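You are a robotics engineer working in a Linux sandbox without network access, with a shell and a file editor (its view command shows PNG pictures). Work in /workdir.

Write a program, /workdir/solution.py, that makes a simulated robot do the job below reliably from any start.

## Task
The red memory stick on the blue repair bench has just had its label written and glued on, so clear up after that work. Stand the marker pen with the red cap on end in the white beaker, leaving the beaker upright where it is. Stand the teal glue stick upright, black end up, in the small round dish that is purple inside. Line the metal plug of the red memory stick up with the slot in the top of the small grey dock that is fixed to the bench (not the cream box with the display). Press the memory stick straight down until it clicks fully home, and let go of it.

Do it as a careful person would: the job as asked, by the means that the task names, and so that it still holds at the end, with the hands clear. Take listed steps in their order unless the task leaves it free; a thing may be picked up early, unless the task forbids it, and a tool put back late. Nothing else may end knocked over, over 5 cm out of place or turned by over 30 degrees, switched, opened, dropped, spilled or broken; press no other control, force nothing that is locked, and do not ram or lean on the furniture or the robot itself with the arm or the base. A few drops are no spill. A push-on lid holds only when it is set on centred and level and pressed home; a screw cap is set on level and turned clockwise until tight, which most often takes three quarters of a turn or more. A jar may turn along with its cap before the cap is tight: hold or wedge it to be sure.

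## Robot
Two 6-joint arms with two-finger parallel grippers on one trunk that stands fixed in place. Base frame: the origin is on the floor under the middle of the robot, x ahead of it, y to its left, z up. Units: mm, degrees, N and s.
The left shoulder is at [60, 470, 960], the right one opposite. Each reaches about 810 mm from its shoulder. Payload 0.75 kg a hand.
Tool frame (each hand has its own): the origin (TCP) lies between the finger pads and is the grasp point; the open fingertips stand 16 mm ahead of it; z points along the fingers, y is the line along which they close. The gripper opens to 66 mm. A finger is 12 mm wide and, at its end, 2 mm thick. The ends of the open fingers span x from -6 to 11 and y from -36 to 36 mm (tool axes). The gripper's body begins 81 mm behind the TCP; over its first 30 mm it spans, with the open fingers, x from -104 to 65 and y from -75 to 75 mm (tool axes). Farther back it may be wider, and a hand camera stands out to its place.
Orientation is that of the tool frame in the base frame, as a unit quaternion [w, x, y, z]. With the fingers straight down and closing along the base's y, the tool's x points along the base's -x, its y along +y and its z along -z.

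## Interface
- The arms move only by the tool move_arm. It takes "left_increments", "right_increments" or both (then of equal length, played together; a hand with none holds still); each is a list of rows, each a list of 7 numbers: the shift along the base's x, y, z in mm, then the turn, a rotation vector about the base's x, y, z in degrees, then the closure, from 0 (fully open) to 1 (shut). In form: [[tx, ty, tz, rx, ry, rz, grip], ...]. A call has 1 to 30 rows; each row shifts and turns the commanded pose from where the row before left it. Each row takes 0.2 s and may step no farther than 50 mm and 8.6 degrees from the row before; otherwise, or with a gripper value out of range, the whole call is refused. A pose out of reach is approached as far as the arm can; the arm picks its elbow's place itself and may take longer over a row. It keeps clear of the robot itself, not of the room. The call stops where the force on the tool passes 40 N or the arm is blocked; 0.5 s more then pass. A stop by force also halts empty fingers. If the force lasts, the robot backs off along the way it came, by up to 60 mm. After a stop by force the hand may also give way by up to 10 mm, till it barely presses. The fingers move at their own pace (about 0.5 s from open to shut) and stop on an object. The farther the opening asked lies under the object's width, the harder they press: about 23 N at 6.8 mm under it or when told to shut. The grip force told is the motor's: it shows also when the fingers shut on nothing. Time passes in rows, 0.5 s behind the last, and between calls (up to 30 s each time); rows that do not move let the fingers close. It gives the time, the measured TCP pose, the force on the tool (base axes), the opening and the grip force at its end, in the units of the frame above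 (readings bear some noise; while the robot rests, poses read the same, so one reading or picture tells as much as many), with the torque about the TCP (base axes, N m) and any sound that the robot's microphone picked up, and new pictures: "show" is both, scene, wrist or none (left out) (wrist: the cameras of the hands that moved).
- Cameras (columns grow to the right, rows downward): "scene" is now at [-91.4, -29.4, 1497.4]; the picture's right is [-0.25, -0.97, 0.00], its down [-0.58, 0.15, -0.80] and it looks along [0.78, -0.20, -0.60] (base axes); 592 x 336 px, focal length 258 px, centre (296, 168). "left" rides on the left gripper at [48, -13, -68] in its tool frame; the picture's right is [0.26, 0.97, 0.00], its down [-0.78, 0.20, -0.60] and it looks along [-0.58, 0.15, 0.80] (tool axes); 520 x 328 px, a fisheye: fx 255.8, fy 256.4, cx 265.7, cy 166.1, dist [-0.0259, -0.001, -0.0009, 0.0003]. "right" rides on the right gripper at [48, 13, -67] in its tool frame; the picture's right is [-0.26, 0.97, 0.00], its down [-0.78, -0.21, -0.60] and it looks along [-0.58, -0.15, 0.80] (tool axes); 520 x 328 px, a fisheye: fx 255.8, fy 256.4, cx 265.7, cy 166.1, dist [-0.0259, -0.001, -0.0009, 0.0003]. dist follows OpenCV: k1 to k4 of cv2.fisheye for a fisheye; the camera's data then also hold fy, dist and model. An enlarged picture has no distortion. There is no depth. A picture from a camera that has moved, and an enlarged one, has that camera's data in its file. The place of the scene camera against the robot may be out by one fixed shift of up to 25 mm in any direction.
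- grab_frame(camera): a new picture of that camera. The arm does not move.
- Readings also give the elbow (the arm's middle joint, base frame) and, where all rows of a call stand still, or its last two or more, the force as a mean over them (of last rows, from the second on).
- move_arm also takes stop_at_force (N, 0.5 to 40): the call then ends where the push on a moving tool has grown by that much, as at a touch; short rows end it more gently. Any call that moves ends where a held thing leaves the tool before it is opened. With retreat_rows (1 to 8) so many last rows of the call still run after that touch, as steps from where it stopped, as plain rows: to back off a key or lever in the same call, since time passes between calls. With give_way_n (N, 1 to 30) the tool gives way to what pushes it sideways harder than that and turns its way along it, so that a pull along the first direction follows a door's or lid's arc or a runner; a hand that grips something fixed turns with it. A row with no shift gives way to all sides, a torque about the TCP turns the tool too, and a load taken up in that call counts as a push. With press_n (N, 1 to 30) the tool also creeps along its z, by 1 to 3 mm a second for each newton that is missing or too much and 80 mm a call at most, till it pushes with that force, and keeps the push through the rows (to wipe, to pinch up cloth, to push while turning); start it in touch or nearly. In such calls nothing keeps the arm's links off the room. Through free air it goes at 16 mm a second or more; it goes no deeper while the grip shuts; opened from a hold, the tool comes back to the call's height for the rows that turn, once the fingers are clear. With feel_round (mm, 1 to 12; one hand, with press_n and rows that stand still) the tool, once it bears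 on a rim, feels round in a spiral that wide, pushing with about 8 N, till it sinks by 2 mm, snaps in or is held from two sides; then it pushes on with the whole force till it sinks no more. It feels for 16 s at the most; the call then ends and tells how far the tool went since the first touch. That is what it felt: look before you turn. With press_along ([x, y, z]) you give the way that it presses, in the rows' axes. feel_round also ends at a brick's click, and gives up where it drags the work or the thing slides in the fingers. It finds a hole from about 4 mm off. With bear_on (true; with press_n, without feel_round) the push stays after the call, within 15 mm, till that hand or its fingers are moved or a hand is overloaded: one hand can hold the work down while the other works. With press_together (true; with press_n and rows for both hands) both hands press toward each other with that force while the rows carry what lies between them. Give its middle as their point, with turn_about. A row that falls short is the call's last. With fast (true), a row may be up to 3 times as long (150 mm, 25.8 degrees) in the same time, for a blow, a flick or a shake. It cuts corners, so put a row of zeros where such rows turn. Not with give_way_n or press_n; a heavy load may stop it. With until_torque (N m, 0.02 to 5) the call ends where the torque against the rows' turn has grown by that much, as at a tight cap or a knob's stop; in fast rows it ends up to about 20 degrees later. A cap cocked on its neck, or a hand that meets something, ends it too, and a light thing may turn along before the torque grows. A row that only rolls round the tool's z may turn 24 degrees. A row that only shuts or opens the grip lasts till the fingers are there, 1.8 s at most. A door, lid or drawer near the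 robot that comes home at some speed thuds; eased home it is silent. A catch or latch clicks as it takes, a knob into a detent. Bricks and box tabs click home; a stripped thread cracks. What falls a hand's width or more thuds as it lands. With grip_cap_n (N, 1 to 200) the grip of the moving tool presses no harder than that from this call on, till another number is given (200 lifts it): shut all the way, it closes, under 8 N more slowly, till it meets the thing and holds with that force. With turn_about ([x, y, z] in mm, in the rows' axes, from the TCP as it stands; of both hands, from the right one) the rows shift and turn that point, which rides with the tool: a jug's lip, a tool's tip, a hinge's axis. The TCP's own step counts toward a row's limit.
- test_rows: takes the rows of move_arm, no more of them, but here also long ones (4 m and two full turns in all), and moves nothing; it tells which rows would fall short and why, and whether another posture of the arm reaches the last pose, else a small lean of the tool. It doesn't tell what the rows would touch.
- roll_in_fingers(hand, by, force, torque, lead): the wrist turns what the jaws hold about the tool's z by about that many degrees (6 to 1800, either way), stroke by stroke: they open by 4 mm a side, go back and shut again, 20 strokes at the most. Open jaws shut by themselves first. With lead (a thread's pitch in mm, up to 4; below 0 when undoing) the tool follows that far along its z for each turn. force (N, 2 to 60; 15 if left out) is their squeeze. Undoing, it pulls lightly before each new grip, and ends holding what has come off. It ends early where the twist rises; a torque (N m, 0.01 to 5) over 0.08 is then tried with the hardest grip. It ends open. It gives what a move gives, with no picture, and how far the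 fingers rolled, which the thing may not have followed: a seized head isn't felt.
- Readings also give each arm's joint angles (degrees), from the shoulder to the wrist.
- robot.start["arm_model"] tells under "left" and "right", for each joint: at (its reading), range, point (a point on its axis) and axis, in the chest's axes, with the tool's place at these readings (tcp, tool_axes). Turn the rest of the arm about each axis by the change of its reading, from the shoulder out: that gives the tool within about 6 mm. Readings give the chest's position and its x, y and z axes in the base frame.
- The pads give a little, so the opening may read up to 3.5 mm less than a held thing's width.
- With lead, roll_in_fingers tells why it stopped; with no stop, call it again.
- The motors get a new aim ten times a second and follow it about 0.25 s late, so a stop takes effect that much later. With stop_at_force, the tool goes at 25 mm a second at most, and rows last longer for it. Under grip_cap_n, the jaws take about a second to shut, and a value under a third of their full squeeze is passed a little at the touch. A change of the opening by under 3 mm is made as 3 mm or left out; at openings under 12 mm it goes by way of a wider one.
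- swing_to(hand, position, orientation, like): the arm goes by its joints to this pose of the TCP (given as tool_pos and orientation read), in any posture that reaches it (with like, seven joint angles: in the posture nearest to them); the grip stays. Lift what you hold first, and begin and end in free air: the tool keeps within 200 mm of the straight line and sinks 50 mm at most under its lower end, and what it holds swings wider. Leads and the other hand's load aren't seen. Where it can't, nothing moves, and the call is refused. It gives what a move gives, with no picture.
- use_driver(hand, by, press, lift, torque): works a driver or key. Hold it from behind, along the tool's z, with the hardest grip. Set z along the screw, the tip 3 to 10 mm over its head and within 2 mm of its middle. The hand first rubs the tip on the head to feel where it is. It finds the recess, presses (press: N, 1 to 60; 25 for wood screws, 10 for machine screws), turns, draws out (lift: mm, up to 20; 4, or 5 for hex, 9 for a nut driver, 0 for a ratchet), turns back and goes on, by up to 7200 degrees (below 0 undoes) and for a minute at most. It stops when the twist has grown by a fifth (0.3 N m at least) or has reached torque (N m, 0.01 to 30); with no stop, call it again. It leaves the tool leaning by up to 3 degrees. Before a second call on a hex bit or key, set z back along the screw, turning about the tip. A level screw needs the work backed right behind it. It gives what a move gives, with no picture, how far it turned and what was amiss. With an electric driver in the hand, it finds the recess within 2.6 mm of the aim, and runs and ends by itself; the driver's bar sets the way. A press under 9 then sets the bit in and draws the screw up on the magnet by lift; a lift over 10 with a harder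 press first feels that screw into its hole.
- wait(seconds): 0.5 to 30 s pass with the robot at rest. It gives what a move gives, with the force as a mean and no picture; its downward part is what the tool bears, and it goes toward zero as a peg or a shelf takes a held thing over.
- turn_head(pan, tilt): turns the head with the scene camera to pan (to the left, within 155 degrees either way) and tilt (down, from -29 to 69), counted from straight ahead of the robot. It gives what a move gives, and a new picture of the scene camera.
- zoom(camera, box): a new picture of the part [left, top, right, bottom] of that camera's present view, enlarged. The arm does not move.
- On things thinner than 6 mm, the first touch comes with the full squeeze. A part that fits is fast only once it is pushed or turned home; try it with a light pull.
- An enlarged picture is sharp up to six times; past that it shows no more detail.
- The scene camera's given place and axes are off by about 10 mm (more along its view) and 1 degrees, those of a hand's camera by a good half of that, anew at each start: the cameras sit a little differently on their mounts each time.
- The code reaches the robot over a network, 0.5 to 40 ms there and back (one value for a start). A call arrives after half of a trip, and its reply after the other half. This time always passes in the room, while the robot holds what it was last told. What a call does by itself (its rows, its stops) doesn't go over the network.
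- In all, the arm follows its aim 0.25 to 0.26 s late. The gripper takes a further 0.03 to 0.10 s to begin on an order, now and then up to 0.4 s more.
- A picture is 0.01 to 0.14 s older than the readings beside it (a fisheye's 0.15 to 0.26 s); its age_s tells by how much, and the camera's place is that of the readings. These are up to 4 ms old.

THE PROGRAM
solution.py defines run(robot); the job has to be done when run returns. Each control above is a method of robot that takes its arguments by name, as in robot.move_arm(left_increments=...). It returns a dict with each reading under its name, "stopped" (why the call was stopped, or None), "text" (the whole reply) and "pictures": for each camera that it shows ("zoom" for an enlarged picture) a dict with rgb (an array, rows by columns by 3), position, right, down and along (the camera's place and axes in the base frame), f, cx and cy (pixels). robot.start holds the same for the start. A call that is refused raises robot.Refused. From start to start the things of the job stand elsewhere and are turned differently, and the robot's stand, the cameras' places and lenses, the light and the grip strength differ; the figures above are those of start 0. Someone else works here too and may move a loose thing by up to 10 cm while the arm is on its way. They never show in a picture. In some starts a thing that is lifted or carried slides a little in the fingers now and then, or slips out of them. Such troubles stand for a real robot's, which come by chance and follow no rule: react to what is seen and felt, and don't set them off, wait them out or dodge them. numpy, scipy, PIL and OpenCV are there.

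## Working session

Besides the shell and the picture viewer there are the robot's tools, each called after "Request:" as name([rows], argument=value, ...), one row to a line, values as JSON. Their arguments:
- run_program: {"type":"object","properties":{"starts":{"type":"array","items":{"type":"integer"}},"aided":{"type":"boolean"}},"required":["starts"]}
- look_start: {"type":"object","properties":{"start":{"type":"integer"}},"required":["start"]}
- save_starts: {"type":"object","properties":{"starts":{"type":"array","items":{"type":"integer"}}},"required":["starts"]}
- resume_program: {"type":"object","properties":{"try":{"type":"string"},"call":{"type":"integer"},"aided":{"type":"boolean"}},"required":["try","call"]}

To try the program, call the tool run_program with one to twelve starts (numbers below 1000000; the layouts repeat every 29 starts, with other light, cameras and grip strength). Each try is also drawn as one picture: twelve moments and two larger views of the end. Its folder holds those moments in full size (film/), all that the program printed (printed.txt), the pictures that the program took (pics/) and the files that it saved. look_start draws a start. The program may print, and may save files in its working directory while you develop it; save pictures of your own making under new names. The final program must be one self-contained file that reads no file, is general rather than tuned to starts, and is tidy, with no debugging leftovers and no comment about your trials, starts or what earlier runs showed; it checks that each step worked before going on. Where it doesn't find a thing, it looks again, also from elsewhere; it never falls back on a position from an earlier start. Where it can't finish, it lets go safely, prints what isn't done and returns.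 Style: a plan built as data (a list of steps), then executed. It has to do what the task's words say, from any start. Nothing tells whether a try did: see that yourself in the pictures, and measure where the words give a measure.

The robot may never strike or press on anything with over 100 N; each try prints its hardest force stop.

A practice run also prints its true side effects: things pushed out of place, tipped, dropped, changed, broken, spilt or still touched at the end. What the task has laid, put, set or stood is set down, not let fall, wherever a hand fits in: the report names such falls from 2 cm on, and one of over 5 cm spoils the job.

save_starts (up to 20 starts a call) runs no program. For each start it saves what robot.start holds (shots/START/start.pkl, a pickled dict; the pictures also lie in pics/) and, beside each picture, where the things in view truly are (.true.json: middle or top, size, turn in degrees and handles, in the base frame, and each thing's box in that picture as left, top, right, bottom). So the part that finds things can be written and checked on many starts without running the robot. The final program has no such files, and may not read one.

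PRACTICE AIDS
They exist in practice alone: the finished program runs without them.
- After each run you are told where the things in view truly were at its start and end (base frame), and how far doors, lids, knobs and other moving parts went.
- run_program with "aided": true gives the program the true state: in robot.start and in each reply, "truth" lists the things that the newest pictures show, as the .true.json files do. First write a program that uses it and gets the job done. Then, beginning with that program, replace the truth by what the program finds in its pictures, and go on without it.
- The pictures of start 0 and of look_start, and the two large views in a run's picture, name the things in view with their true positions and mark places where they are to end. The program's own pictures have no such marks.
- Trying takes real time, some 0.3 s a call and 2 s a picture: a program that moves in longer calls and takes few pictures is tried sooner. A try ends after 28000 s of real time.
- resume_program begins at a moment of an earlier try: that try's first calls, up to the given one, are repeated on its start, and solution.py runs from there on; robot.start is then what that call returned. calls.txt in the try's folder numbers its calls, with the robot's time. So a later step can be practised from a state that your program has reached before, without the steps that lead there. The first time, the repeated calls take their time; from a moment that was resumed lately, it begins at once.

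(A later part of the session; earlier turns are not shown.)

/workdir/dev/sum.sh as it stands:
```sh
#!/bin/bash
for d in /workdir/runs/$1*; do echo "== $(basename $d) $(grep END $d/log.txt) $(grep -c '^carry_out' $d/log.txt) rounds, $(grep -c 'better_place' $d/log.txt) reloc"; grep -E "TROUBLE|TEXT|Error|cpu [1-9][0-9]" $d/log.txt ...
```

Request:
run_program(starts=[38,42,31,32,34,39,41,44], aided=true)

```text
start 38: the program ran to its end; ended at 489 s after 437 calls; force stops 0; side effects: marker on the floor; picture: runs/022_start38/film.png
truly, at the start (base frame, mm): marker pen middle [451.0, -66.0, 909.0], turned 141.0 degrees; rinsing beaker middle [598.0, -142.0, 960.0], turned -34.0 degrees; bed glue dauber middle [490.0, 26.0, 949.0], turned 139.0 degrees; glue dish middle [571.0, 44.0, 906.0], turned 37.0 degrees; memory stick dock middle [552.0, 127.0, 915.0], turned -135.0 degrees; first aid cabinet door middle [429.0, -642.0, 1530.0], turned to 0.0 degrees (shut 0.0, open 105.0)
truly, at the end (base frame, mm): marker pen middle [353.0, -181.0, 9.0], turned -176.0 degrees; rinsing beaker middle [598.0, -142.0, 960.0], turned -34.0 degrees; bed glue dauber middle [573.0, 43.0, 952.0], turned 161.0 degrees; glue dish middle [571.0, 44.0, 906.0], turned 37.0 degrees; memory stick dock middle [552.0, 127.0, 915.0], turned -135.0 degrees
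truly, parts that move: first aid cabinet door turns from 0 (shut) to 105 (open) degrees: 0 at the start, 0 to 0 on the way, 0 at the end; writer copy button slides from 0 (shut) to 3 (open) mm: -0 at the start, -0 to -0 on the way, -0 at the end; writer file dial turns from 0 (shut) to 120 (open) degrees: 0 at the start, 0 to 0 on the way, 0 at the end; laptop power button slides from 0 (shut) to 2 (open) mm: -0 at the start, -0 to -0 on the way, -0 at the end
Trouble: the right arm was stopped in row 20 (right hand): the held thing left the tool; the commanded pose is now the measured one
Trouble: the things are not seen that it takes to stand the marker pen in the beaker
Trouble: the things are not seen that it takes to stand the marker pen in the beaker
Trouble: the hand camera does not show the plug and the slot clearly
Trouble: the left arm was stopped in row 6 (left hand): the held thing left the tool; the commanded pose is now the measured one
Not done: stand the marker pen in the beaker
Done: stand the glue stick in the dish
Done: press the memory stick into the dock

start 42: the program ran to its end; ended at 225 s after 148 calls; force stops 0; side effects: none; picture: runs/022_start42/film.png
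truly, at the start (base frame, mm): marker pen middle [472.0, -45.0, 909.0], turned 154.0 degrees; rinsing beaker middle [635.0, -197.0, 960.0], turned -62.0 degrees; bed glue dauber middle [473.0, 73.0, 949.0], turned -80.0 degrees; glue dish middle [602.0, 78.0, 906.0], turned -145.0 degrees; memory stick dock middle [552.0, 127.0, 915.0], turned -135.0 degrees
truly, at the end (base frame, mm): marker pen middle [636.0, -199.0, 971.0], turned 19.0 degrees; rinsing beaker middle [635.0, -197.0, 960.0], turned -62.0 degrees; bed glue dauber middle [600.0, 76.0, 952.0], turned -58.0 degrees; glue dish middle [602.0, 78.0, 906.0], turned -145.0 degrees; memory stick dock middle [552.0, 127.0, 915.0], turned -135.0 degrees
truly, parts that move: writer copy button slides from 0 (shut) to 3 (open) mm: -0 at the start, -0 to -0 on the way, -0 at the end; writer file dial turns from 0 (shut) to 120 (open) degrees: 0 at the start, 0 to 0 on the way, 0 at the end; laptop power button slides from 0 (shut) to 2 (open) mm: -0 at the start, -0 to -0 on the way, -0 at the end
Done: stand the marker pen in the beaker
Done: stand the glue stick in the dish
Done: press the memory stick into the dock

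start 31: the program ran to its end; ended at 208 s after 133 calls; force stops 0; side effects: none; picture: runs/022_start31/film.png
truly, at the start (base frame, mm): marker pen middle [467.0, -33.0, 909.0], turned -31.0 degrees; rinsing beaker middle [626.0, -183.0, 960.0], turned 122.0 degrees; bed glue dauber middle [467.0, 139.0, 949.0], turned 158.0 degrees; glue dish middle [566.0, 25.0, 906.0], turned 116.0 degrees; memory stick dock middle [552.0, 127.0, 915.0], turned -135.0 degrees; first aid cabinet door middle [429.0, -642.0, 1530.0], turned to 0.0 degrees (shut 0.0, open 105.0)
truly, at the end (base frame, mm): marker pen middle [623.0, -184.0, 971.0], turned 55.0 degrees; rinsing beaker middle [626.0, -183.0, 960.0], turned 122.0 degrees; bed glue dauber middle [566.0, 27.0, 952.0], turned -142.0 degrees; glue dish middle [566.0, 25.0, 906.0], turned 116.0 degrees; memory stick dock middle [552.0, 127.0, 915.0], turned -135.0 degrees
truly, parts that move: first aid cabinet door turns from 0 (shut) to 105 (open) degrees: 0 at the start, 0 to 0 on the way, 0 at the end; writer file dial turns from 0 (shut) to 120 (open) degrees: 0 at the start, 0 to 0 on the way, 0 at the end; writer copy button slides from 0 (shut) to 3 (open) mm: -0 at the start, -0 to -0 on the way, -0 at the end; laptop power button slides from 0 (shut) to 2 (open) mm: -0 at the start, -0 to -0 on the way, -0 at the end
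Done: stand the marker pen in the beaker
Done: stand the glue stick in the dish
Done: press the memory stick into the dock

start 32: the program ran to its end; ended at 269 s after 178 calls; force stops 0; side effects: none; picture: runs/022_start32/film.png
truly, at the start (base frame, mm): marker pen middle [465.0, -57.0, 909.0], turned 126.0 degrees; rinsing beaker middle [609.0, -183.0, 960.0], turned -23.0 degrees; bed glue dauber middle [549.0, 185.0, 949.0], turned -42.0 degrees; glue dish middle [587.0, 69.0, 906.0], turned 37.0 degrees; memory stick dock middle [552.0, 127.0, 915.0], turned -135.0 degrees; first aid cabinet door middle [429.0, -642.0, 1530.0], turned to 0.0 degrees (shut 0.0, open 105.0)
truly, at the end (base frame, mm): marker pen middle [624.0, -187.0, 971.0], turned -2.0 degrees; rinsing beaker middle [609.0, -183.0, 960.0], turned -23.0 degrees; bed glue dauber middle [587.0, 72.0, 952.0], turned 3.0 degrees; glue dish middle [587.0, 69.0, 906.0], turned 37.0 degrees; memory stick dock middle [552.0, 127.0, 915.0], turned -135.0 degrees
truly, parts that move: first aid cabinet door turns from 0 (shut) to 105 (open) degrees: 0 at the start, 0 to 0 on the way, 0 at the end; writer copy button slides from 0 (shut) to 3 (open) mm: -0 at the start, -0 to -0 on the way, -0 at the end; writer file dial turns from 0 (shut) to 120 (open) degrees: 0 at the start, 0 to 0 on the way, 0 at the end; laptop power button slides from 0 (shut) to 2 (open) mm: -0 at the start, -0 to -0 on the way, -0 at the end
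Done: stand the marker pen in the beaker
Done: stand the glue stick in the dish
Done: press the memory stick into the dock

start 34: the program ran to its end; ended at 637 s after 414 calls; force stops 0; side effects: none; picture: runs/022_start34/film.png
truly, at the start (base frame, mm): marker pen middle [521.0, -43.0, 909.0], turned -36.0 degrees; rinsing beaker middle [680.0, -175.0, 960.0], turned 106.0 degrees; bed glue dauber middle [564.0, 216.0, 949.0], turned 39.0 degrees; glue dish middle [524.0, 76.0, 906.0], turned 136.0 degrees; memory stick dock middle [587.0, 163.0, 915.0], turned -135.0 degrees; memory stick middle [453.0, 85.0, 904.0], turned 135.0 degrees; first aid cabinet door middle [464.0, -606.0, 1530.0], turned to 0.0 degrees (shut 0.0, open 105.0)
truly, at the end (base frame, mm): marker pen middle [677.0, -169.0, 971.0], turned 24.0 degrees; rinsing beaker middle [680.0, -175.0, 960.0], turned 106.0 degrees; bed glue dauber middle [525.0, 79.0, 952.0], turned 37.0 degrees; glue dish middle [524.0, 76.0, 906.0], turned 136.0 degrees; memory stick dock middle [587.0, 163.0, 915.0], turned -135.0 degrees; memory stick middle [523.0, 183.0, 904.0], turned -166.0 degrees; timing belt middle [742.0, 332.0, 903.0], turned -133.0 degrees
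truly, parts that move: first aid cabinet door turns from 0 (shut) to 105 (open) degrees: 0 at the start, 0 to 0 on the way, 0 at the end; writer file dial turns from 0 (shut) to 120 (open) degrees: 0 at the start, 0 to 0 on the way, 0 at the end; writer copy button slides from 0 (shut) to 3 (open) mm: -0 at the start, -0 to -0 on the way, -0 at the end; laptop power button slides from 0 (shut) to 2 (open) mm: -0 at the start, -0 to -0 on the way, -0 at the end
Trouble: the hand camera does not show the plug and the slot clearly
Trouble: the hand camera does not show the plug and the slot clearly
Trouble: the hand camera does not show the plug and the slot clearly
Trouble: the hand camera does not show the plug and the slot clearly
Trouble: the hand camera does not show the plug and the slot clearly
Trouble: the hand camera does not show the plug and the slot clearly
Trouble: the hand camera does not show the plug and the slot clearly
Done: stand the marker pen in the beaker
Done: stand the glue stick in the dish
Not done: press the memory stick into the dock

start 39: the program ran to its end; ended at 272 s after 170 calls; force stops 0; side effects: none; picture: runs/022_start39/film.png
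truly, at the start (base frame, mm): marker pen middle [523.0, -28.0, 909.0], turned 135.0 degrees; rinsing beaker middle [638.0, -129.0, 960.0], turned -105.0 degrees; bed glue dauber middle [484.0, 175.0, 949.0], turned -53.0 degrees; glue dish middle [549.0, 69.0, 906.0], turned 126.0 degrees; memory stick dock middle [587.0, 163.0, 915.0], turned -135.0 degrees; first aid cabinet door middle [464.0, -606.0, 1530.0], turned to 0.0 degrees (shut 0.0, open 105.0)
truly, at the end (base frame, mm): marker pen middle [637.0, -130.0, 971.0], turned -7.0 degrees; rinsing beaker middle [638.0, -129.0, 960.0], turned -105.0 degrees; bed glue dauber middle [547.0, 69.0, 952.0], turned -54.0 degrees; glue dish middle [549.0, 69.0, 906.0], turned 126.0 degrees; memory stick dock middle [587.0, 163.0, 915.0], turned -135.0 degrees
truly, parts that move: first aid cabinet door turns from 0 (shut) to 105 (open) degrees: 0 at the start, 0 to 0 on the way, 0 at the end; writer copy button slides from 0 (shut) to 3 (open) mm: -0 at the start, -0 to -0 on the way, -0 at the end; writer file dial turns from 0 (shut) to 120 (open) degrees: 0 at the start, 0 to 0 on the way, 0 at the end; laptop power button slides from 0 (shut) to 2 (open) mm: -0 at the start, -0 to -0 on the way, -0 at the end
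Done: stand the marker pen in the beaker
Done: stand the glue stick in the dish
Done: press the memory stick into the dock

start 41: the program ran to its end; ended at 285 s after 190 calls; force stops 0; side effects: none; picture: runs/022_start41/film.png
truly, at the start (base frame, mm): marker pen middle [488.0, -86.0, 909.0], turned -17.0 degrees; rinsing beaker middle [677.0, -238.0, 960.0], turned 47.0 degrees; bed glue dauber middle [515.0, 196.0, 949.0], turned -66.0 degrees; glue dish middle [616.0, 83.0, 906.0], turned -176.0 degrees; memory stick dock middle [552.0, 127.0, 915.0], turned -135.0 degrees; first aid cabinet door middle [429.0, -642.0, 1530.0], turned to 0.0 degrees (shut 0.0, open 105.0)
truly, at the end (base frame, mm): marker pen middle [674.0, -236.0, 971.0], turned -3.0 degrees; rinsing beaker middle [677.0, -238.0, 960.0], turned 47.0 degrees; bed glue dauber middle [615.0, 82.0, 952.0], turned 11.0 degrees; glue dish middle [616.0, 83.0, 906.0], turned -176.0 degrees; memory stick dock middle [552.0, 127.0, 915.0], turned -135.0 degrees
truly, parts that move: first aid cabinet door turns from 0 (shut) to 105 (open) degrees: 0 at the start, 0 to 0 on the way, 0 at the end; writer copy button slides from 0 (shut) to 3 (open) mm: -0 at the start, -0 to -0 on the way, -0 at the end; laptop lid turns from 0 (shut) to 125 (open) degrees: 108.1 at the start, 108.1 to 108.1 on the way, 108.1 at the end; laptop power button slides from 0 (shut) to 2 (open) mm: -0 at the start, -0 to -0 on the way, -0 at the end; writer file dial turns from 0 (shut) to 120 (open) degrees: 0 at the start, 0 to 0 on the way, 0 at the end
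Trouble: the left arm was stopped in row 9 (left hand): the held thing left the tool; the commanded pose is now the measured one
Done: stand the marker pen in the beaker
Done: stand the glue stick in the dish
Done: press the memory stick into the dock

start 44: the program ran to its end; ended at 261 s after 171 calls; force stops 0; side effects: none; picture: runs/022_start44/film.png
truly, at the start (base frame, mm): marker pen middle [447.0, -58.0, 909.0], turned 133.0 degrees; rinsing beaker middle [651.0, -202.0, 960.0], turned -147.0 degrees; bed glue dauber middle [477.0, 94.0, 949.0], turned 64.0 degrees; glue dish middle [527.0, 37.0, 906.0], turned 24.0 degrees; memory stick dock middle [552.0, 127.0, 915.0], turned -135.0 degrees; first aid cabinet door middle [429.0, -642.0, 1530.0], turned to 0.0 degrees (shut 0.0, open 105.0)
truly, at the end (base frame, mm): marker pen middle [666.0, -198.0, 970.0], turned -155.0 degrees; rinsing beaker middle [651.0, -202.0, 960.0], turned -147.0 degrees; bed glue dauber middle [526.0, 37.0, 952.0], turned 64.0 degrees; glue dish middle [527.0, 37.0, 906.0], turned 24.0 degrees; memory stick dock middle [552.0, 127.0, 915.0], turned -135.0 degrees
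truly, parts that move: first aid cabinet door turns from 0 (shut) to 105 (open) degrees: 0 at the start, 0 to 0 on the way, 0 at the end; writer file dial turns from 0 (shut) to 120 (open) degrees: 0 at the start, 0 to 0 on the way, 0 at the end; writer copy button slides from 0 (shut) to 3 (open) mm: -0 at the start, -0 to -0 on the way, -0 at the end; laptop power button slides from 0 (shut) to 2 (open) mm: -0 at the start, -0 to -0 on the way, -0 at the end
Trouble: the right arm was stopped in row 5 (right hand): the held thing left the tool; the commanded pose is now the measured one
Done: stand the marker pen in the beaker
Done: stand the glue stick in the dish
Done: press the memory stick into the dock
```

```bash
cd /workdir; ls; wc -l src/*.py dev/*; dev/sum.sh 022 | head -150
```

```text
dev
mont.py
pics
runs
shots
solution.py
src
start0
    82 src/a_geom.py
   177 src/b_arm.py
    77 src/c_shape.py
   215 src/d_view.py
    97 src/e_things.py
   220 src/f_look.py
   147 src/g_plan.py
   149 src/h_moves.py
    59 src/i_plug.py
    33 src/x_check.py
    27 src/y_steps.py
   102 src/z_run.py
    38 dev/bias.py
    23 dev/box.py
    31 dev/col.py
   118 dev/dbg.py
    35 dev/e1.py
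    28 dev/e10.py
     3 dev/e11.py
    24 dev/e12.py
    24 dev/e2.py
    26 dev/e3.py
    22 dev/e4.py
    55 dev/e5.py
    37 dev/e6.py
    19 dev/e7.py
    23 dev/e8.py
    21 dev/e9.py
    51 dev/fing.py
    29 dev/holds.py
    17 dev/holds2.py
    12 dev/lay.py
    60 dev/lib.py
     2 dev/mk.sh
   133 dev/old_b_arm.py
    55 dev/old_c_shape.py
   126 dev/old_d_view.py
    22 dev/plan.py
    16 dev/plt.py
    14 dev/prof.py
    54 dev/shape.py
    33 dev/shape2.py
    66 dev/shape3.py
    14 dev/stiff.py
     2 dev/sum.sh
    19 dev/t.py
    10 dev/vs.py
    13 dev/wide.py
  2660 total
== 022_start31 END calls 133 cpu 70.23 stick (array([552., 127., 946.]), 43.0, 0) 3 rounds, 0 reloc
== 022_start32 END calls 178 cpu 99.49 stick (array([552., 127., 946.]), 45.0, 0) 3 rounds, 0 reloc
== 022_start34 END calls 414 cpu 171.58 stick (array([523., 183., 904.]), -166.0, 90) 9 rounds, 1 reloc
  TROUBLE the hand camera does not show the plug and the slot clearly
  TROUBLE the hand camera does not show the plug and the slot clearly
  TROUBLE the hand camera does not show the plug and the slot clearly
  TROUBLE the hand camera does not show the plug and the slot clearly
  TROUBLE the hand camera does not show the plug and the slot clearly
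  TROUBLE the hand camera does not show the plug and the slot clearly
  TROUBLE the hand camera does not show the plug and the slot clearly
Not done: press the memory stick into the dock
== 022_start38 END calls 437 cpu 200.28 stick (array([552., 127., 946.]), 45.0, 0) 5 rounds, 1 reloc
   TEXT heard: thud
   TEXT stopped in row 20 (right hand): the held thing left the tool; the commanded pose is now the measured one
   TROUBLE the right arm was stopped in row 20 (right hand): the held thing left the tool; the commanded pose is now the measured one
  TEXT heard: thud
  TROUBLE the hand camera does not show the plug and the slot clearly
   TEXT stopped in row 6 (left hand): the held thing left the tool; the commanded pose is now the measured one
   TROUBLE the left arm was stopped in row 6 (left hand): the held thing left the tool; the commanded pose is now the measured one
Not done: stand the marker pen in the beaker
== 022_start39 END calls 170 cpu 104.7 stick (array([587., 163., 946.]), 45.0, 0) 3 rounds, 1 reloc
== 022_start41 END calls 190 cpu 85.87 stick (array([552., 127., 946.]), -134.0, 0) 4 rounds, 1 reloc
   TEXT stopped in row 9 (left hand): the held thing left the tool; the commanded pose is now the measured one
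   TROUBLE the left arm was stopped in row 9 (left hand): the held thing left the tool; the commanded pose is now the measured one
== 022_start42 END calls 148 cpu 76.35 stick (array([552., 127., 946.]), 43.0, 0) 3 rounds, 0 reloc
== 022_start44 END calls 171 cpu 103.66 stick (array([552., 127., 946.]), 45.0, 0) 4 rounds, 0 reloc
   TEXT stopped in row 5 (right hand): the held thing left the tool; the commanded pose is now the measured one
   TROUBLE the right arm was stopped in row 5 (right hand): the held thing left the tool; the commanded pose is now the measured one
```

```bash
cd /workdir; cat src/a_geom.py src/b_arm.py src/c_shape.py
```

```text
import itertools
import re
from collections import namedtuple
from functools import lru_cache

import cv2
import numpy as np
from scipy.ndimage import gaussian_filter1d
from scipy.spatial import ConvexHull
from scipy.spatial.transform import Rotation

# ---------------------------------------------------------------- geometry

UP = np.array([0.0, 0.0, 1.0])


def unit(v):
    v = np.asarray(v, float)
    return v / (np.linalg.norm(v, axis=-1, keepdims=True) + 1e-12)


def rot(x=0.0, y=0.0, z=0.0):
    """Rotation matrix of a rotation vector in degrees."""
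    return cv2.Rodrigues(np.radians([x, y, z]))[0]


def rotvec(R):
    return np.degrees(Rotation.from_matrix(R).as_rotvec())


def pose(p=(0, 0, 0), R=None):
    T = np.eye(4)
    T[:3, 3] = p
    if R is not None:
        T[:3, :3] = R
    return T


def inv(T):
    return pose(-T[:3, :3].T @ T[:3, 3], T[:3, :3].T)


def carry(T, points):
    return np.asarray(points, float) @ T[:3, :3].T + T[:3, 3]


def shifted(T, by):
    return pose(by) @ T


def raised(T, height):
    return shifted(T, UP * height)


def angle(a, b):
    return np.degrees(np.arccos(np.clip(unit(a) @ unit(b), -1, 1)))


def heading(v):
    return np.degrees(np.arctan2(v[1], v[0]))


def turn_onto(a, b):
    """The smallest rotation that takes direction a to direction b."""
    return rot(*(unit(np.cross(a, b)) * angle(a, b)))


def gap(A, B):
    """Distance and angle between two poses."""
    return np.linalg.norm(A[:3, 3] - B[:3, 3]), np.linalg.norm(rotvec(A[:3, :3] @ B[:3, :3].T))


def between(A, B, s):
    turn = rotvec(B[:3, :3] @ A[:3, :3].T)
    return pose(A[:3, 3] + s * (B[:3, 3] - A[:3, 3]), rot(*(s * turn)) @ A[:3, :3])


def leaning(towards, tilt, spin=0.0):
    """Tool axes with the fingers leaning from straight down towards a heading."""
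    return rot(z=towards) @ rot(y=180.0 - tilt) @ rot(z=spin)


# -------------------------------------------------------------------- arms

SIDE = {"left": 1, "right": -1}
UPPER_ARM, FOREARM, HAND_LENGTH, ARM_OFFSET = 305.9, 300.0, 200.0, 11.2
JOINT_LOW = np.array([-120.0, -95.0, 24.0, -165.0, 9.0, -168.0])
JOINT_HIGH = np.array([120.0, 66.0, 165.0, 165.0, 121.0, 168.0])
PLAY = np.array([0.2, 1.8, 0.6, 0.1, 0.35, 0.1])   # dead band of each joint's friction
STIFFNESS = np.array([4.0, 4.0, 5.0, 1.5, 1.5, 1.5])   # N m for each degree that a joint is short
STRETCHED = 55.0   # elbow angle under which the arm is near the end of its reach
FULL_OPENING = 66.0


class Trouble(Exception):
    """A step did not work out; it may be tried again."""


def shoulder(hand):
    return np.array([60.0, 470.0 * SIDE[hand], 960.0])


def elbow(hand, q):
    link = rot(z=-SIDE[hand] * q[0]) @ rot(y=q[1] + ARM_OFFSET)
    return shoulder(hand) + UPPER_ARM * link[:, 2]


def forward(hand, q):
    s = SIDE[hand]
    fore = rot(z=-s * q[0]) @ rot(y=q[1] + q[2])
    R = fore @ rot(z=-s * q[3]) @ rot(y=q[4]) @ rot(z=-s * q[5])
    return pose(elbow(hand, q) + FOREARM * fore[:, 2] + HAND_LENGTH * R[:, 2], R)


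def wrist_height(hand, q):
    return carry(forward(hand, q), [0, 0, -HAND_LENGTH])[2]


def inverse(hand, T):
    """Joint angles for a tool pose, elbow up; the arm is straight where it is too far."""
    s = SIDE[hand]
    w = T[:3, 3] - HAND_LENGTH * T[:3, 2] - shoulder(hand)
    cosine = (w @ w - UPPER_ARM ** 2 - FOREARM ** 2) / (2 * UPPER_ARM * FOREARM)
    bend = np.arccos(np.clip(cosine, -1, 1))
    lift = np.degrees(np.arctan2(np.hypot(w[0], w[1]), w[2])
                      - np.arctan2(FOREARM * np.sin(bend), UPPER_ARM + FOREARM * np.cos(bend)))
    bend = np.degrees(bend)
    M = (rot(z=heading(w)) @ rot(y=lift + bend)).T @ T[:3, :3]
    return np.array([-s * heading(w), lift - ARM_OFFSET, bend + ARM_OFFSET, -s * heading(M[:, 2]),
                     angle(M[:, 2], UP), -s * heading((-M[2, 0], M[2, 1]))])


def strain(hand, q, force):
    """How far the joint commands must lead for the tool to push with a force."""
    levers = np.array([forward(hand, q + 0.01 * e)[:3, 3] - forward(hand, q)[:3, 3] for e in np.eye(6)])
    return levers @ force / np.radians(0.01) / 1000 / STIFFNESS


def joint_room(q):
    """Degrees left to the nearest end of a joint's useful range."""
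    return min((q - JOINT_LOW).min(), (JOINT_HIGH - q).min())


class Arm:
    """One arm. Its pose is the motors' reading, corrected by what the hand camera has seen."""

    def __init__(self, robot, name):
        self.robot, self.name = robot, name
        self.shift, self.twist = np.zeros(3), np.eye(3)
        self.mount = None                 # correction of the camera's place on the hand
        self.held, self.hold = None, None   # the thing in the fingers and its pose in the tool frame
        self.sounds = []
        self.read(robot.start)
        self.camera = inv(self.measured) @ camera_pose(robot.start["pictures"][name])
        self.parked = np.r_[min(self.q[0], 20.0), self.q[1:]] + [0, -4, 12, 0, -8, 0]   # aside and drawn in
        self.grip = 1.0 - self.opening / FULL_OPENING
        self.command = self.q.copy()
        self.lag = -PLAY / 2   # where each joint comes to rest against its command, moving up

    def read(self, reply):
        w, x, y, z = reply[self.name + "_orientation"]
        self.reply = reply
        self.measured = pose(reply[self.name + "_tool_pos"], Rotation.from_quat([x, y, z, w]).as_matrix())
        self.q = inverse(self.name, self.measured)
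        self.opening = reply[self.name + "_opening"]
        for heard in re.findall(r"^heard.*", reply.get("text", ""), re.MULTILINE):
            self.sounds += re.findall(r"snap|click|pop", heard)

    @property
    def pose(self):
        return self.corrected(self.measured)

    @property
    def berth(self):
        """How far the hand keeps off things on its way: farther until its camera has been used."""
        return FAR - 1 if self.mount is None else 22.0

    @property
    def clicked(self):
        """Whether a catch has been heard to take, and not to come undone since."""
        return self.sounds[-1:] in (["snap"], ["click"])

    def holding(self):
        return self.held is not None and 3 < self.opening < self.held.across(self.hold) + 8

    def corrected(self, T):
        return pose(T[:3, 3] + self.shift, self.twist @ T[:3, :3])

    def posture(self, T):
        return inverse(self.name, pose(T[:3, 3] - self.shift, self.twist.T @ T[:3, :3]))

    def truly_at(self, T):
        self.shift, self.twist = T[:3, 3] - self.measured[:3, 3], T[:3, :3] @ self.measured[:3, :3].T

    def send(self, commands, **options):
        """Plays joint commands, one to a row, cut up where a row would be too long."""
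        rows, last = [], forward(self.name, self.command)
        for q in commands:
            T = forward(self.name, q)
            step = np.r_[T[:3, 3] - last[:3, 3], rotvec(T[:3, :3] @ last[:3, :3].T)]
            n = 1 + int(max(np.linalg.norm(step[:3]) / 48, np.linalg.norm(step[3:]) / 8.4))
            rows += [[*map(float, step / n), float(np.clip(self.grip, 0, 1))]] * n
            last = T
        self.command = np.array(commands[-1])
        for i in range(0, len(rows), 30):
            self.read(self.robot.move_arm(**{self.name + "_increments": rows[i:i + 30]}, **options))
            if self.reply["stopped"]:
                self.command = self.q - np.clip(0, self.lag, self.lag + PLAY)
                raise Trouble(f"the {self.name} arm was {self.reply['stopped']}")

    def follow(self, path, free=True, restarts=3):
        """Moves through joint postures. In free air it learns how far the joints lag.

        With the elbow stretched, friction alone can read as a force that stops the arm; it then goes on.
        """
        start, at, command, commands = self.q, self.q, self.command, []
        for q in path:
            ahead, back = q - self.lag, q - self.lag - PLAY
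            command = np.where(q - at > 0.02, ahead, np.where(q - at < -0.02, back, np.clip(command, back, ahead)))
            commands.append(command)
            at = q
        try:
            self.send(commands + commands[-1:] * 2)
        except Trouble as stop:
            if not (free and restarts and self.q[2] < STRETCHED and "force" in str(stop)):
                raise
            reached = np.abs(np.array(path) - self.q).max(1).argmin()
            return self.follow(path[reached:], free, restarts - 1)
        if free:
            lag, moved = self.q - self.command, np.abs(self.q - start) > 0.06
            self.lag = np.where(moved & (command == ahead), lag,
                                np.where(moved & (command == back), lag - PLAY, np.clip(self.lag, lag - PLAY, lag)))

    def line(self, T, step=12.0, free=True):
        """Moves the tool straight to a pose."""
        distance, turn = gap(self.pose, T)
        n = 1 + int(max(distance / step, turn / 4))
        self.follow([self.posture(between(self.pose, T, i / n)) for i in range(1, n + 1)], free)

    def settle(self, T, within=1.0, tries=4):
        for _ in range(tries):
            self.line(T)
            if gap(self.pose, T)[0] < within:
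                break

    def set_opening(self, opening):
        self.grip = 1.0 - opening / FULL_OPENING
        self.send([self.command] * 3)


def by_joints(*postures):
    """The postures along a way that leads evenly through the ones given."""
    path = []
    for a, b in zip(postures, postures[1:]):
        n = 1 + int(np.abs((b - a) / [3, 3, 4, 6, 5, 6]).max())
        path += [a + (b - a) * i / n for i in range(1, n + 1)]
    return path


# ------------------------------------------------------------------ shapes


def block(x, y, z, chamfer=0.0):
    """Corners of a box given by its ranges, with its edges chamfered."""
    corners = np.array(list(itertools.product(x, y, z)), float)
    if not chamfer:
        return corners
    inward = -np.sign(corners - corners.mean(0)) * chamfer
    return np.vstack([corners + inward * (1 - np.eye(3)[k]) for k in range(3)])


def turned(*profile, sides=32):
    """Corners of a body of revolution about z, from (radius, height) pairs."""
    a = np.arange(sides) * 2 * np.pi / sides
    return np.vstack([np.c_[r * np.cos(a), r * np.sin(a), np.full(sides, z)] for r, z in profile])


Edges = namedtuple("Edges", "point direction outward rim part ends share")


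class Part:
    """A convex piece of a thing, of one colour."""

    def __init__(self, colour, corners, creases=True):
        self.colour, self.corners = colour, corners
        hull = ConvexHull(corners)
        self.planes = np.unique(hull.equations.round(5), axis=0)
        normals, ends, faces = hull.equations[:, :3], [], []
        for f, (triangle, neighbours) in enumerate(zip(hull.simplices, hull.neighbors)):
            for k, g in enumerate(neighbours):
                if g > f and normals[f] @ normals[g] < 0.9999:
                    ends.append(np.delete(triangle, k))
                    faces.append(normals[[f, g]])
        self.ends, self.faces = np.array(ends), np.array(faces)
        self.sharp = creases & ((self.faces[:, 0] * self.faces[:, 1]).sum(1) < 0.85)

    def moved(self, T):
        return Part(self.colour, carry(T, self.corners))

    def depth(self, points):
        """Distance of points from the part, never too large; negative inside."""
        return (points @ self.planes[:, :3].T + self.planes[:, 3]).max(-1)

    def hides(self, points, eye, margin=-0.15):
        start = points @ self.planes[:, :3].T + self.planes[:, 3] - margin
        rate = (eye - points) @ self.planes[:, :3].T + 1e-9
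        crossing = -start / rate
        return np.where(rate < 0, crossing, 0).max(1).clip(0) < np.where(rate > 0, crossing, 1).min(1)

    def edges(self, eye, spacing, number):
        """Evenly spaced points on the rim and the creases as seen from the eye."""
        a, b = self.corners[self.ends[:, 0]], self.corners[self.ends[:, 1]]
        front = np.einsum("efk,ek->ef", self.faces, eye - a) > 0
        rim = front[:, 0] != front[:, 1]
        across = np.cross(b - a, unit(eye - a))
        length = np.linalg.norm(across, axis=1) * (rim | self.sharp & front[:, 0]) + 1e-9
        stations = np.arange(spacing / 2, length.sum(), spacing)
        k = np.searchsorted(length.cumsum(), stations)
        share = ((length.cumsum()[k] - stations) / length[k])[:, None]
        outward = unit(across) * np.sign((across * (a - self.corners.mean(0))).sum(1))[:, None]
        return Edges(a[k] + share * (b - a)[k], unit(b - a)[k], outward[k], rim[k],
                     np.full(len(k), number), self.ends[k], share)


def surface(parts, spacing):
    """Points spread over the surfaces of parts."""
    points = []
    for part in parts:
        for a, b, c in part.corners[ConvexHull(part.corners).simplices]:
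            n = 1 + int(np.linalg.norm([a - b, b - c, c - a], axis=1).max() / spacing)
            points += [a + (b - a) * i / n + (c - a) * j / n for i in range(n + 1) for j in range(n + 1 - i)]
    corners = np.vstack([part.corners for part in parts])
    _, first = np.unique(np.round(np.array(points) / spacing), axis=0, return_index=True)
    return np.vstack([corners, np.array(points)[first]])
```

```bash
cd /workdir; cat src/d_view.py src/e_things.py
```

```text
# ------------------------------------------------------------------ seeing

# Ranges of log(red / green), log(blue / green) and log(green), each taken against the bench top.
ANY = (-9, 9)
COLOURS = {
    "bench": [((-0.14, 0.12), (-0.07, 0.07), (-0.6, 0.5))],
    "red": [((0.85, 9), ANY, ANY)],
    "teal": [((-9, -0.25), (-0.1, 0.3), (-1.8, 0.4))],
    "purple": [((0.15, 0.85), (0.17, 9), (-1.7, 9))],
    "white": [((0.15, 0.48), (-0.15, 0.06), (-0.3, 9))],
    "cream": [((0.18, 0.55), (-0.42, -0.125), (-1.0, 9))],
    "grey": [((0.13, 0.45), (-0.15, 0.08), (-1.4, 0.3)), ((-0.14, 0.45), (-0.17, 0.12), (-2.0, -0.75))],
    "metal": [((0.1, 0.6), (-0.25, 0.1), ANY)],
    "black": [(ANY, ANY, (-9, -0.85))],
}
COLOUR_BLUR = np.array([0.1, 0.05, 0.25], np.float32)

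Fit = namedtuple("Fit", "pose like evidence")


class View:
    """A picture with the place and the lens of its camera."""

    def __init__(self, picture, camera=None):
        self.camera = camera_pose(picture) if camera is None else camera
        self.rgb = np.asarray(picture["rgb"], np.float32)
        self.size = np.array(self.rgb.shape[1::-1])
        self.focal = np.array([picture["f"], picture.get("fy", picture["f"])])
        self.centre = np.array([picture["cx"], picture["cy"]]) - 0.5
        self.dist = picture["dist"] if picture.get("model") == "fisheye" else None
        blurred = cv2.GaussianBlur(self.rgb, (0, 0), 0.8)
        self.smooth = np.sqrt(blurred + 10)
        hues = np.log(blurred + 4) @ np.array([[1, 0, 0], [-1, -1, 1], [0, 1, 0]], np.float32)
        bluish = ((hues > [-0.55, -0.05, 3.9]) & (hues < [-0.15, 0.2, 9])).all(-1)
        self.hues = hues - (np.median(hues[bluish], 0) if bluish.mean() > 0.02 else np.float32([-0.3, 0.06, 4.7]))
        self.masks = {}

    @property
    def eye(self):
        return self.camera[:3, 3]

    def mask(self, colour):
        """How well each pixel has this colour, from 0 to 1."""
        if colour not in self.masks:
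            within = [np.minimum(self.hues - low, high - self.hues) / COLOUR_BLUR
                      for low, high in np.float32(COLOURS[colour]).swapaxes(1, 2)]
            self.masks[colour] = np.clip(np.array(within) + 0.5, 0, 1).prod(-1).max(0)
        return self.masks[colour]

    def bent(self, theta):
        return theta * np.polyval([*self.dist[::-1], 1], theta ** 2)

    def project(self, points):
        c = (np.asarray(points) - self.eye) @ self.camera[:3, :3]
        if self.dist is None:
            return self.centre + self.focal * c[..., :2] / np.maximum(c[..., 2:], 1e-3)
        r = np.hypot(c[..., :1], c[..., 1:2]) + 1e-9
        return self.centre + self.focal * c[..., :2] / r * self.bent(np.arctan2(r, c[..., 2:]))

    def inside(self, pixels, margin=0):
        return ((pixels >= margin) & (pixels <= self.size - 1 - margin)).all(-1)

    def pixel_size(self, point):
        return np.linalg.norm(point - self.eye) / self.focal[0]


def camera_pose(picture):
    axes = np.c_[picture["right"], picture["down"], picture["along"]]
    return pose(picture["position"], Rotation.from_matrix(axes).as_matrix())


def sample(image, pixels):
    """The picture's values at an array of pixel positions with two or more axes."""
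    at = np.clip(pixels, -1, 9999).astype(np.float32).reshape(len(pixels), -1, 2)
    values = cv2.remap(image, at, None, cv2.INTER_LINEAR, borderMode=cv2.BORDER_REPLICATE)
    return values.reshape(pixels.shape[:-1] + image.shape[2:])


def outline(parts, T, view, spacing, blockers=()):
    """The edges of a thing that nothing hides from a view, in the thing's frame."""
    eye, found = carry(inv(T), view.eye), []
    for number, part in enumerate(parts):
        edges = part.edges(eye, spacing, number)
        keep = np.ones(len(edges.point), bool)
        for other in parts:
            if other is not part:
                keep &= ~other.hides(edges.point, eye)
        found.append([column[keep] for column in edges])
    edges = Edges(*map(np.concatenate, zip(*found)))
    keep = np.ones(len(edges.point), bool)
    for other, place in blockers:
        keep &= ~other.hides(carry(inv(place) @ T, edges.point), carry(inv(place), view.eye), 0.5)
    return Edges(*[column[keep] for column in edges]), len(keep)


def contrast(parts, T, view, width, shifts=np.zeros((1, 3)), blockers=()):
    """How well the thing's colours end at its outline, from 0 to 1, for each shift of its pose.

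    Whatever is hidden or outside the picture is left out, as long as a third of the outline remains.
    """
    edges, whole = outline(parts, T, view, max(1.5 * width, 3.0), blockers)
    total, count = np.zeros(len(shifts)), np.zeros(len(shifts))
    for number, part in enumerate(parts):
        own = edges.rim & (edges.part == number)
        if part.colour and own.any():
            point, outward = edges.point[own], edges.outward[own]
            inward = min(width, 0.4 * np.ptp(part.corners, axis=0).min()) if part.colour != "purple" else width
            inner, outer = (view.project(carry(T, point + by * outward) + shifts[:, None]) for by in (-inward, width))
            seen = view.inside(inner) & view.inside(outer)
            mask = view.mask(part.colour)
            total += (seen * sample(mask, inner) * (1 - 0.8 * sample(mask, outer))).sum(1)
            count += seen.sum(1)
    visible = count / max(count.max(), 1) * len(edges.point) / max(whole, 1)
    return total / np.maximum(count, 1) * np.minimum(1, 3 * visible)


def match(parts, T, view, edges, reach, by_colour):
    """For each edge point, the nearest strong step across the edge: normal, offset, weight."""
    pixels = view.project(carry(T, edges.point))
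    normals = unit(view.project(carry(T, edges.point + 0.1 * edges.direction)) - pixels)[:, ::-1] * [1, -1]
    normals *= np.sign(((view.project(carry(T, edges.point + 0.1 * edges.outward)) - pixels) * normals).sum(1))[:, None]
    along = np.arange(-reach - 1, reach + 2)[:, None, None] * normals[:, None, None]
    aside = np.array([-1.5, 0, 1.5])[:, None] * (normals[:, None, None, ::-1] * [1, -1])
    at = pixels[:, None, None] + along + aside
    if by_colour:
        strength = np.zeros((len(at), 2 * reach + 1))
        for number, part in enumerate(parts):
            own = edges.rim & (edges.part == number)
            if part.colour and own.any():
                profile = gaussian_filter1d(sample(view.mask(part.colour), at[own]).mean(2), 1 + reach / 12)
                strength[own] = (profile[:, :-2] - profile[:, 2:]).clip(0) * (3 + reach / 4)
    else:
        profile = sample(view.smooth, at).mean(2)
        strength = np.linalg.norm(profile[:, 2:] - profile[:, :-2], axis=-1)
    before, here, after = strength[:, :-2], strength[:, 1:-1], strength[:, 2:]
    offsets = np.arange(1 - reach, reach)
    merit = ((here >= before) & (here > after)) * np.tanh(here / 1.2) * np.exp(-(offsets / (0.7 * reach)) ** 2)
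    best = np.arange(len(at)), merit.argmax(1)
    fine = 0.5 * (before - after)[best] / np.minimum((before - 2 * here + after)[best], -1e-6)
    weight = np.tanh(np.maximum(here[best] - 0.12, 0) / 0.5) * (merit[best] > 0) * view.inside(pixels, 3)
    return normals, offsets[best[1]] + fine.clip(-0.5, 0.5), weight


def varied(T, change):
    """A pose shifted by change[:3] and turned about its origin by change[3:]."""
    return pose(T[:3, 3] + change[:3], rot(*change[3:]) @ T[:3, :3])


def straying(T, expected):
    return np.r_[T[:3, 3] - expected[:3, 3], rotvec(T[:3, :3] @ expected[:3, :3].T)]


def fit(parts, T, view, spread, slack, blockers=(), colours=True):
    """Refines a thing's pose, first on the borders of its colours and then on all of its edges.

    spread holds the six deviations (mm, degrees) by which the pose may stray from the given one;
    slack is how far in mm the edges may lie from where they are first sought.
    """
    expected, spread = T, np.array(spread, float)
    for by_colour, shrink in [(colours, s) for s in (1, 1, 0.7, 0.5, 0.35)] + [(False, s) for s in (0.3, 0.2, 0, 0, 0)]:
        pixel = view.pixel_size(T[:3, 3])
        edges, _ = outline(parts, T, view, 4 * pixel, blockers)
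        if len(edges.point) < 8:
            break
        reach = int(np.clip(shrink * slack / pixel, 3, 48))
        normals, offset, weight = match(parts, T, view, edges, reach, by_colour)
        pixels = view.project(carry(T, edges.point))
        slopes = np.stack([((view.project(carry(varied(T, 0.01 * e), edges.point)) - pixels) * normals).sum(1)
                           for e in np.eye(6)], 1) / 0.01
        stray, change, left = straying(T, expected), np.zeros(6), 0.5 * offset
        for _ in range(3):
            trust = np.sqrt(weight / (1 + (left / (0.2 * reach)) ** 2)) / (0.5 * reach)
            change = np.linalg.lstsq(np.vstack([slopes * trust[:, None], np.diag(1 / spread)]),
                                     np.r_[offset * trust, -stray / spread], rcond=None)[0]
            left = offset - slopes @ change
        T = varied(T, change)
    return T


def likeness(parts, T, view, blockers=(), handicap=0.0):
    """How well a thing in this pose agrees with the picture, in colours and edges, from 0 to 1.

    Also the weight of evidence for it, which grows with the length of outline that agrees.
    """
    pixel = view.pixel_size(T[:3, 3])
    edges, _ = outline(parts, T, view, 4 * pixel, blockers)
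    if len(edges.point) < 8:
        return Fit(T, 0.0, -np.inf)
    _, offset, weight = match(parts, T, view, edges, 4, False)
    points = carry(T, edges.point)
    seen = view.inside(view.project(points), 3) & edges.rim
    sharp = (weight * np.exp(-(offset / 2) ** 2))[seen]
    colour = contrast(parts, T, view, max(1.5, 2.5 * pixel), blockers=blockers)[0]
    length = pixel / np.linalg.norm(points[seen] - view.eye, axis=1)
    return Fit(T, np.sqrt(colour * sharp.sum() / max(seen.sum(), edges.rim.sum() / 3, 1)),
               np.sqrt(colour) * (length * (sharp - 0.35 - handicap)).sum())


def search(parts, poses, view, radius, width, blockers=(), keep=4):
    """The best few of the poses given, each shifted over the bench by up to radius."""
    steps = np.arange(-radius, radius + 0.1, 0.7 * width)
    shifts = np.array([(x, y, 0) for x in steps for y in steps if np.hypot(x, y) <= radius + width])
    found = []
    for T in poses:
        near = shifts[view.inside(view.project(T[:3, 3] + shifts), -20)]
        if len(near):
            scores = contrast(parts, T, view, width, near, blockers)
            found.append((scores.max(), shifted(T, near[scores.argmax()])))
    best = []
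    for score, T in sorted(found, key=lambda item: -item[0]):
        if score > 0.15 and len(best) < keep and all(np.max(np.divide(gap(T, B), [4 * width, 25])) > 1 for B in best):
            best.append(T)
    return best


# ------------------------------------------------------------------ things

BENCH_TOP = 900.0
FINGER_TIP = 16.0
SLOT_FLOOR = 10.0   # how far above the middle of the dock the plug ends when it is home
FAR = 45.0   # distances beyond this count as clear
LYING = np.array([[0.0, 0.0, 1.0], [1.0, 0.0, 0.0], [0.0, 1.0, 0.0]])   # z along the bench, y up


class Thing:
    """A thing on the bench: its visible parts about its middle, how it can rest, and where it is."""

    def __init__(self, name, parts, rests, bulk=None, fixed=False, most_roll=28):
        self.name, self.parts, self.rests, self.fixed = name, parts, rests, fixed
        self.most_roll = most_roll   # how far a hand that picks it up may be rolled about its axis
        self.bulk = [Part(None, corners) for corners in bulk] if bulk else parts   # what the hand must avoid
        self.corners = np.vstack([part.corners for part in parts])
        self.length = np.ptp(self.corners[:, 2])
        self.round = np.isclose(*np.ptp(self.corners[:, :2], axis=0))
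        self.radius = max(np.linalg.norm(part.corners, axis=1).max() for part in self.bulk)
        self.grain = np.clip(self.radius / 9, 3.0, 10.0)
        self.points = surface(parts, 12)
        self.pose = None
        self.inside = None     # the thing that it stands in
        self.clicked = False   # whether it has clicked home there
        self.tried = []        # the grips used on it so far; a new try should differ

    def across(self, hold):
        """Its width between fingers that hold it so."""
        return np.ptp(self.corners[:, :2] @ unit(hold[1, :2]))

    def resting(self, place, R):
        """The pose in which it rests on the bench at this place when turned so."""
        return pose([place[0], place[1], BENCH_TOP - (self.corners @ R[2]).min()], R)

    def levelled(self, T):
        """The resting pose that is nearest to a pose."""
        R, yaws = max(self.rests, key=lambda rest: abs(rest[0][2] @ T[2, :3]))
        return self.resting(T[:3, 3], rot(z=heading(T[:3, :3] @ R[0]) * (len(yaws) > 1)) @ R)

    def distance(self, points):
        """How near the nearest of the points comes to it, up to FAR."""
        near = points[np.linalg.norm(points - self.pose[:3, 3], axis=1) < self.radius + FAR]
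        near = carry(inv(self.pose), near)
        return min(part.depth(near).min(initial=FAR) for part in self.bulk)


def make_things():
    upright, level, lying = (np.eye(3), [0]), (np.eye(3), range(0, 180, 10)), (LYING, range(0, 360, 10))
    on_edge = (LYING @ rot(z=90), range(0, 360, 10))
    case = block((-90, 90), (-60, 60), (-20, 20), 7)
    body, slot = block((-30, 30), (-20, 20), (-15, 10), 3), block((-9.4, 9.4), (-5.85, 5.85), (10, 15))
    stave = np.array([(r + thick, r * side, z) for r, z in ((33, -60), (40.5, 60))
                      for thick in (0, 3.5) for side in (-0.29, 0.29)])
    return {
        "box": Thing("cream box", [Part("cream", case)], [level], fixed=True,
                     bulk=[case, block((-80, 80), (-50, 50), (20, 36)), block((-112, 112), (-50, 50), (-20, -14))]),
        "beaker": Thing("beaker", [Part("white", turned((36.2, -60), (44, 60)))], [upright],
                        bulk=[stave @ rot(z=a) for a in range(0, 360, 30)]),
        "glue": Thing("glue stick", [Part("teal", turned((12.85, -43.8), (12.85, 37.4))),
                                     Part(None, turned((11.8, -49), (11.8, -43.8))),
                                     Part("black", turned((13.15, 37.4), (13.15, 49)))], [upright, lying]),
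        "dish": Thing("dish", [Part("purple", turned((31.9, 5.8), (31.9, 6.05))),
                               Part(None, turned((35, -6), (35, 6)))], [upright]),
        "dock": Thing("dock", [Part("grey", body), Part("black", slot)], [level], fixed=True,
                      bulk=[body, slot, block((-50, 50), (-13, 13), (-15, -9))]),
        "pen": Thing("marker pen", [Part("red", turned((9.15, 20.8), (9.15, 63.3), (7, 67.5))),
                                    Part("white", turned((8.7, -59.7), (8.7, 18.6))),
                                    Part("red", turned((8.7, -67.5), (8.7, -59.7)))], [lying]),
        "stick": Thing("memory stick", [Part("red", block((-9, 9), (-4.5, 4.5), (-11.5, 20.5), 2)),
                                        Part("metal", block((-6, 6), (-2.25, 2.25), (-20.5, -11.5)))],
                       [lying, on_edge], most_roll=14),
    }


@lru_cache(maxsize=None)
def finger_parts(opening):
    """The front and the rear pieces of both fingers, in the tool frame."""
    tip = [(x, y, FINGER_TIP) for x in (-4.9, 4.9) for y in (0, 1.7)]
    middle = [(-18.5, 3.8, -22), (16.4, 3.8, -22), (-14.5, 18.8, -22), (12.5, 18.8, -22)]
    root = [(x, y, -75) for x in (-32, 30) for y in (9, 30)]
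    return [[Part("black", (np.array(piece) + [0, opening / 2, 0]) * [1, side, 1], creases=False) for side in (-1, 1)]
            for piece in (tip + middle, middle + root)]


HAND_BODY = [Part(None, corners) for corners in (
    block((-28, 28), (-75, 75), (-105, -78)), block((-104, 0), (-27, 27), (-135, -81)),
    block((40, 66), (-28, 28), (-105, -65)), turned((45, -105), (45, -230), sides=8))]


@lru_cache(maxsize=None)
def hand_points(opening):
    """Points on the fronts of the fingers, and on the rest of the hand."""
    front, rear = finger_parts(opening)
    return surface(front, 6), surface(rear + HAND_BODY, 12)
```

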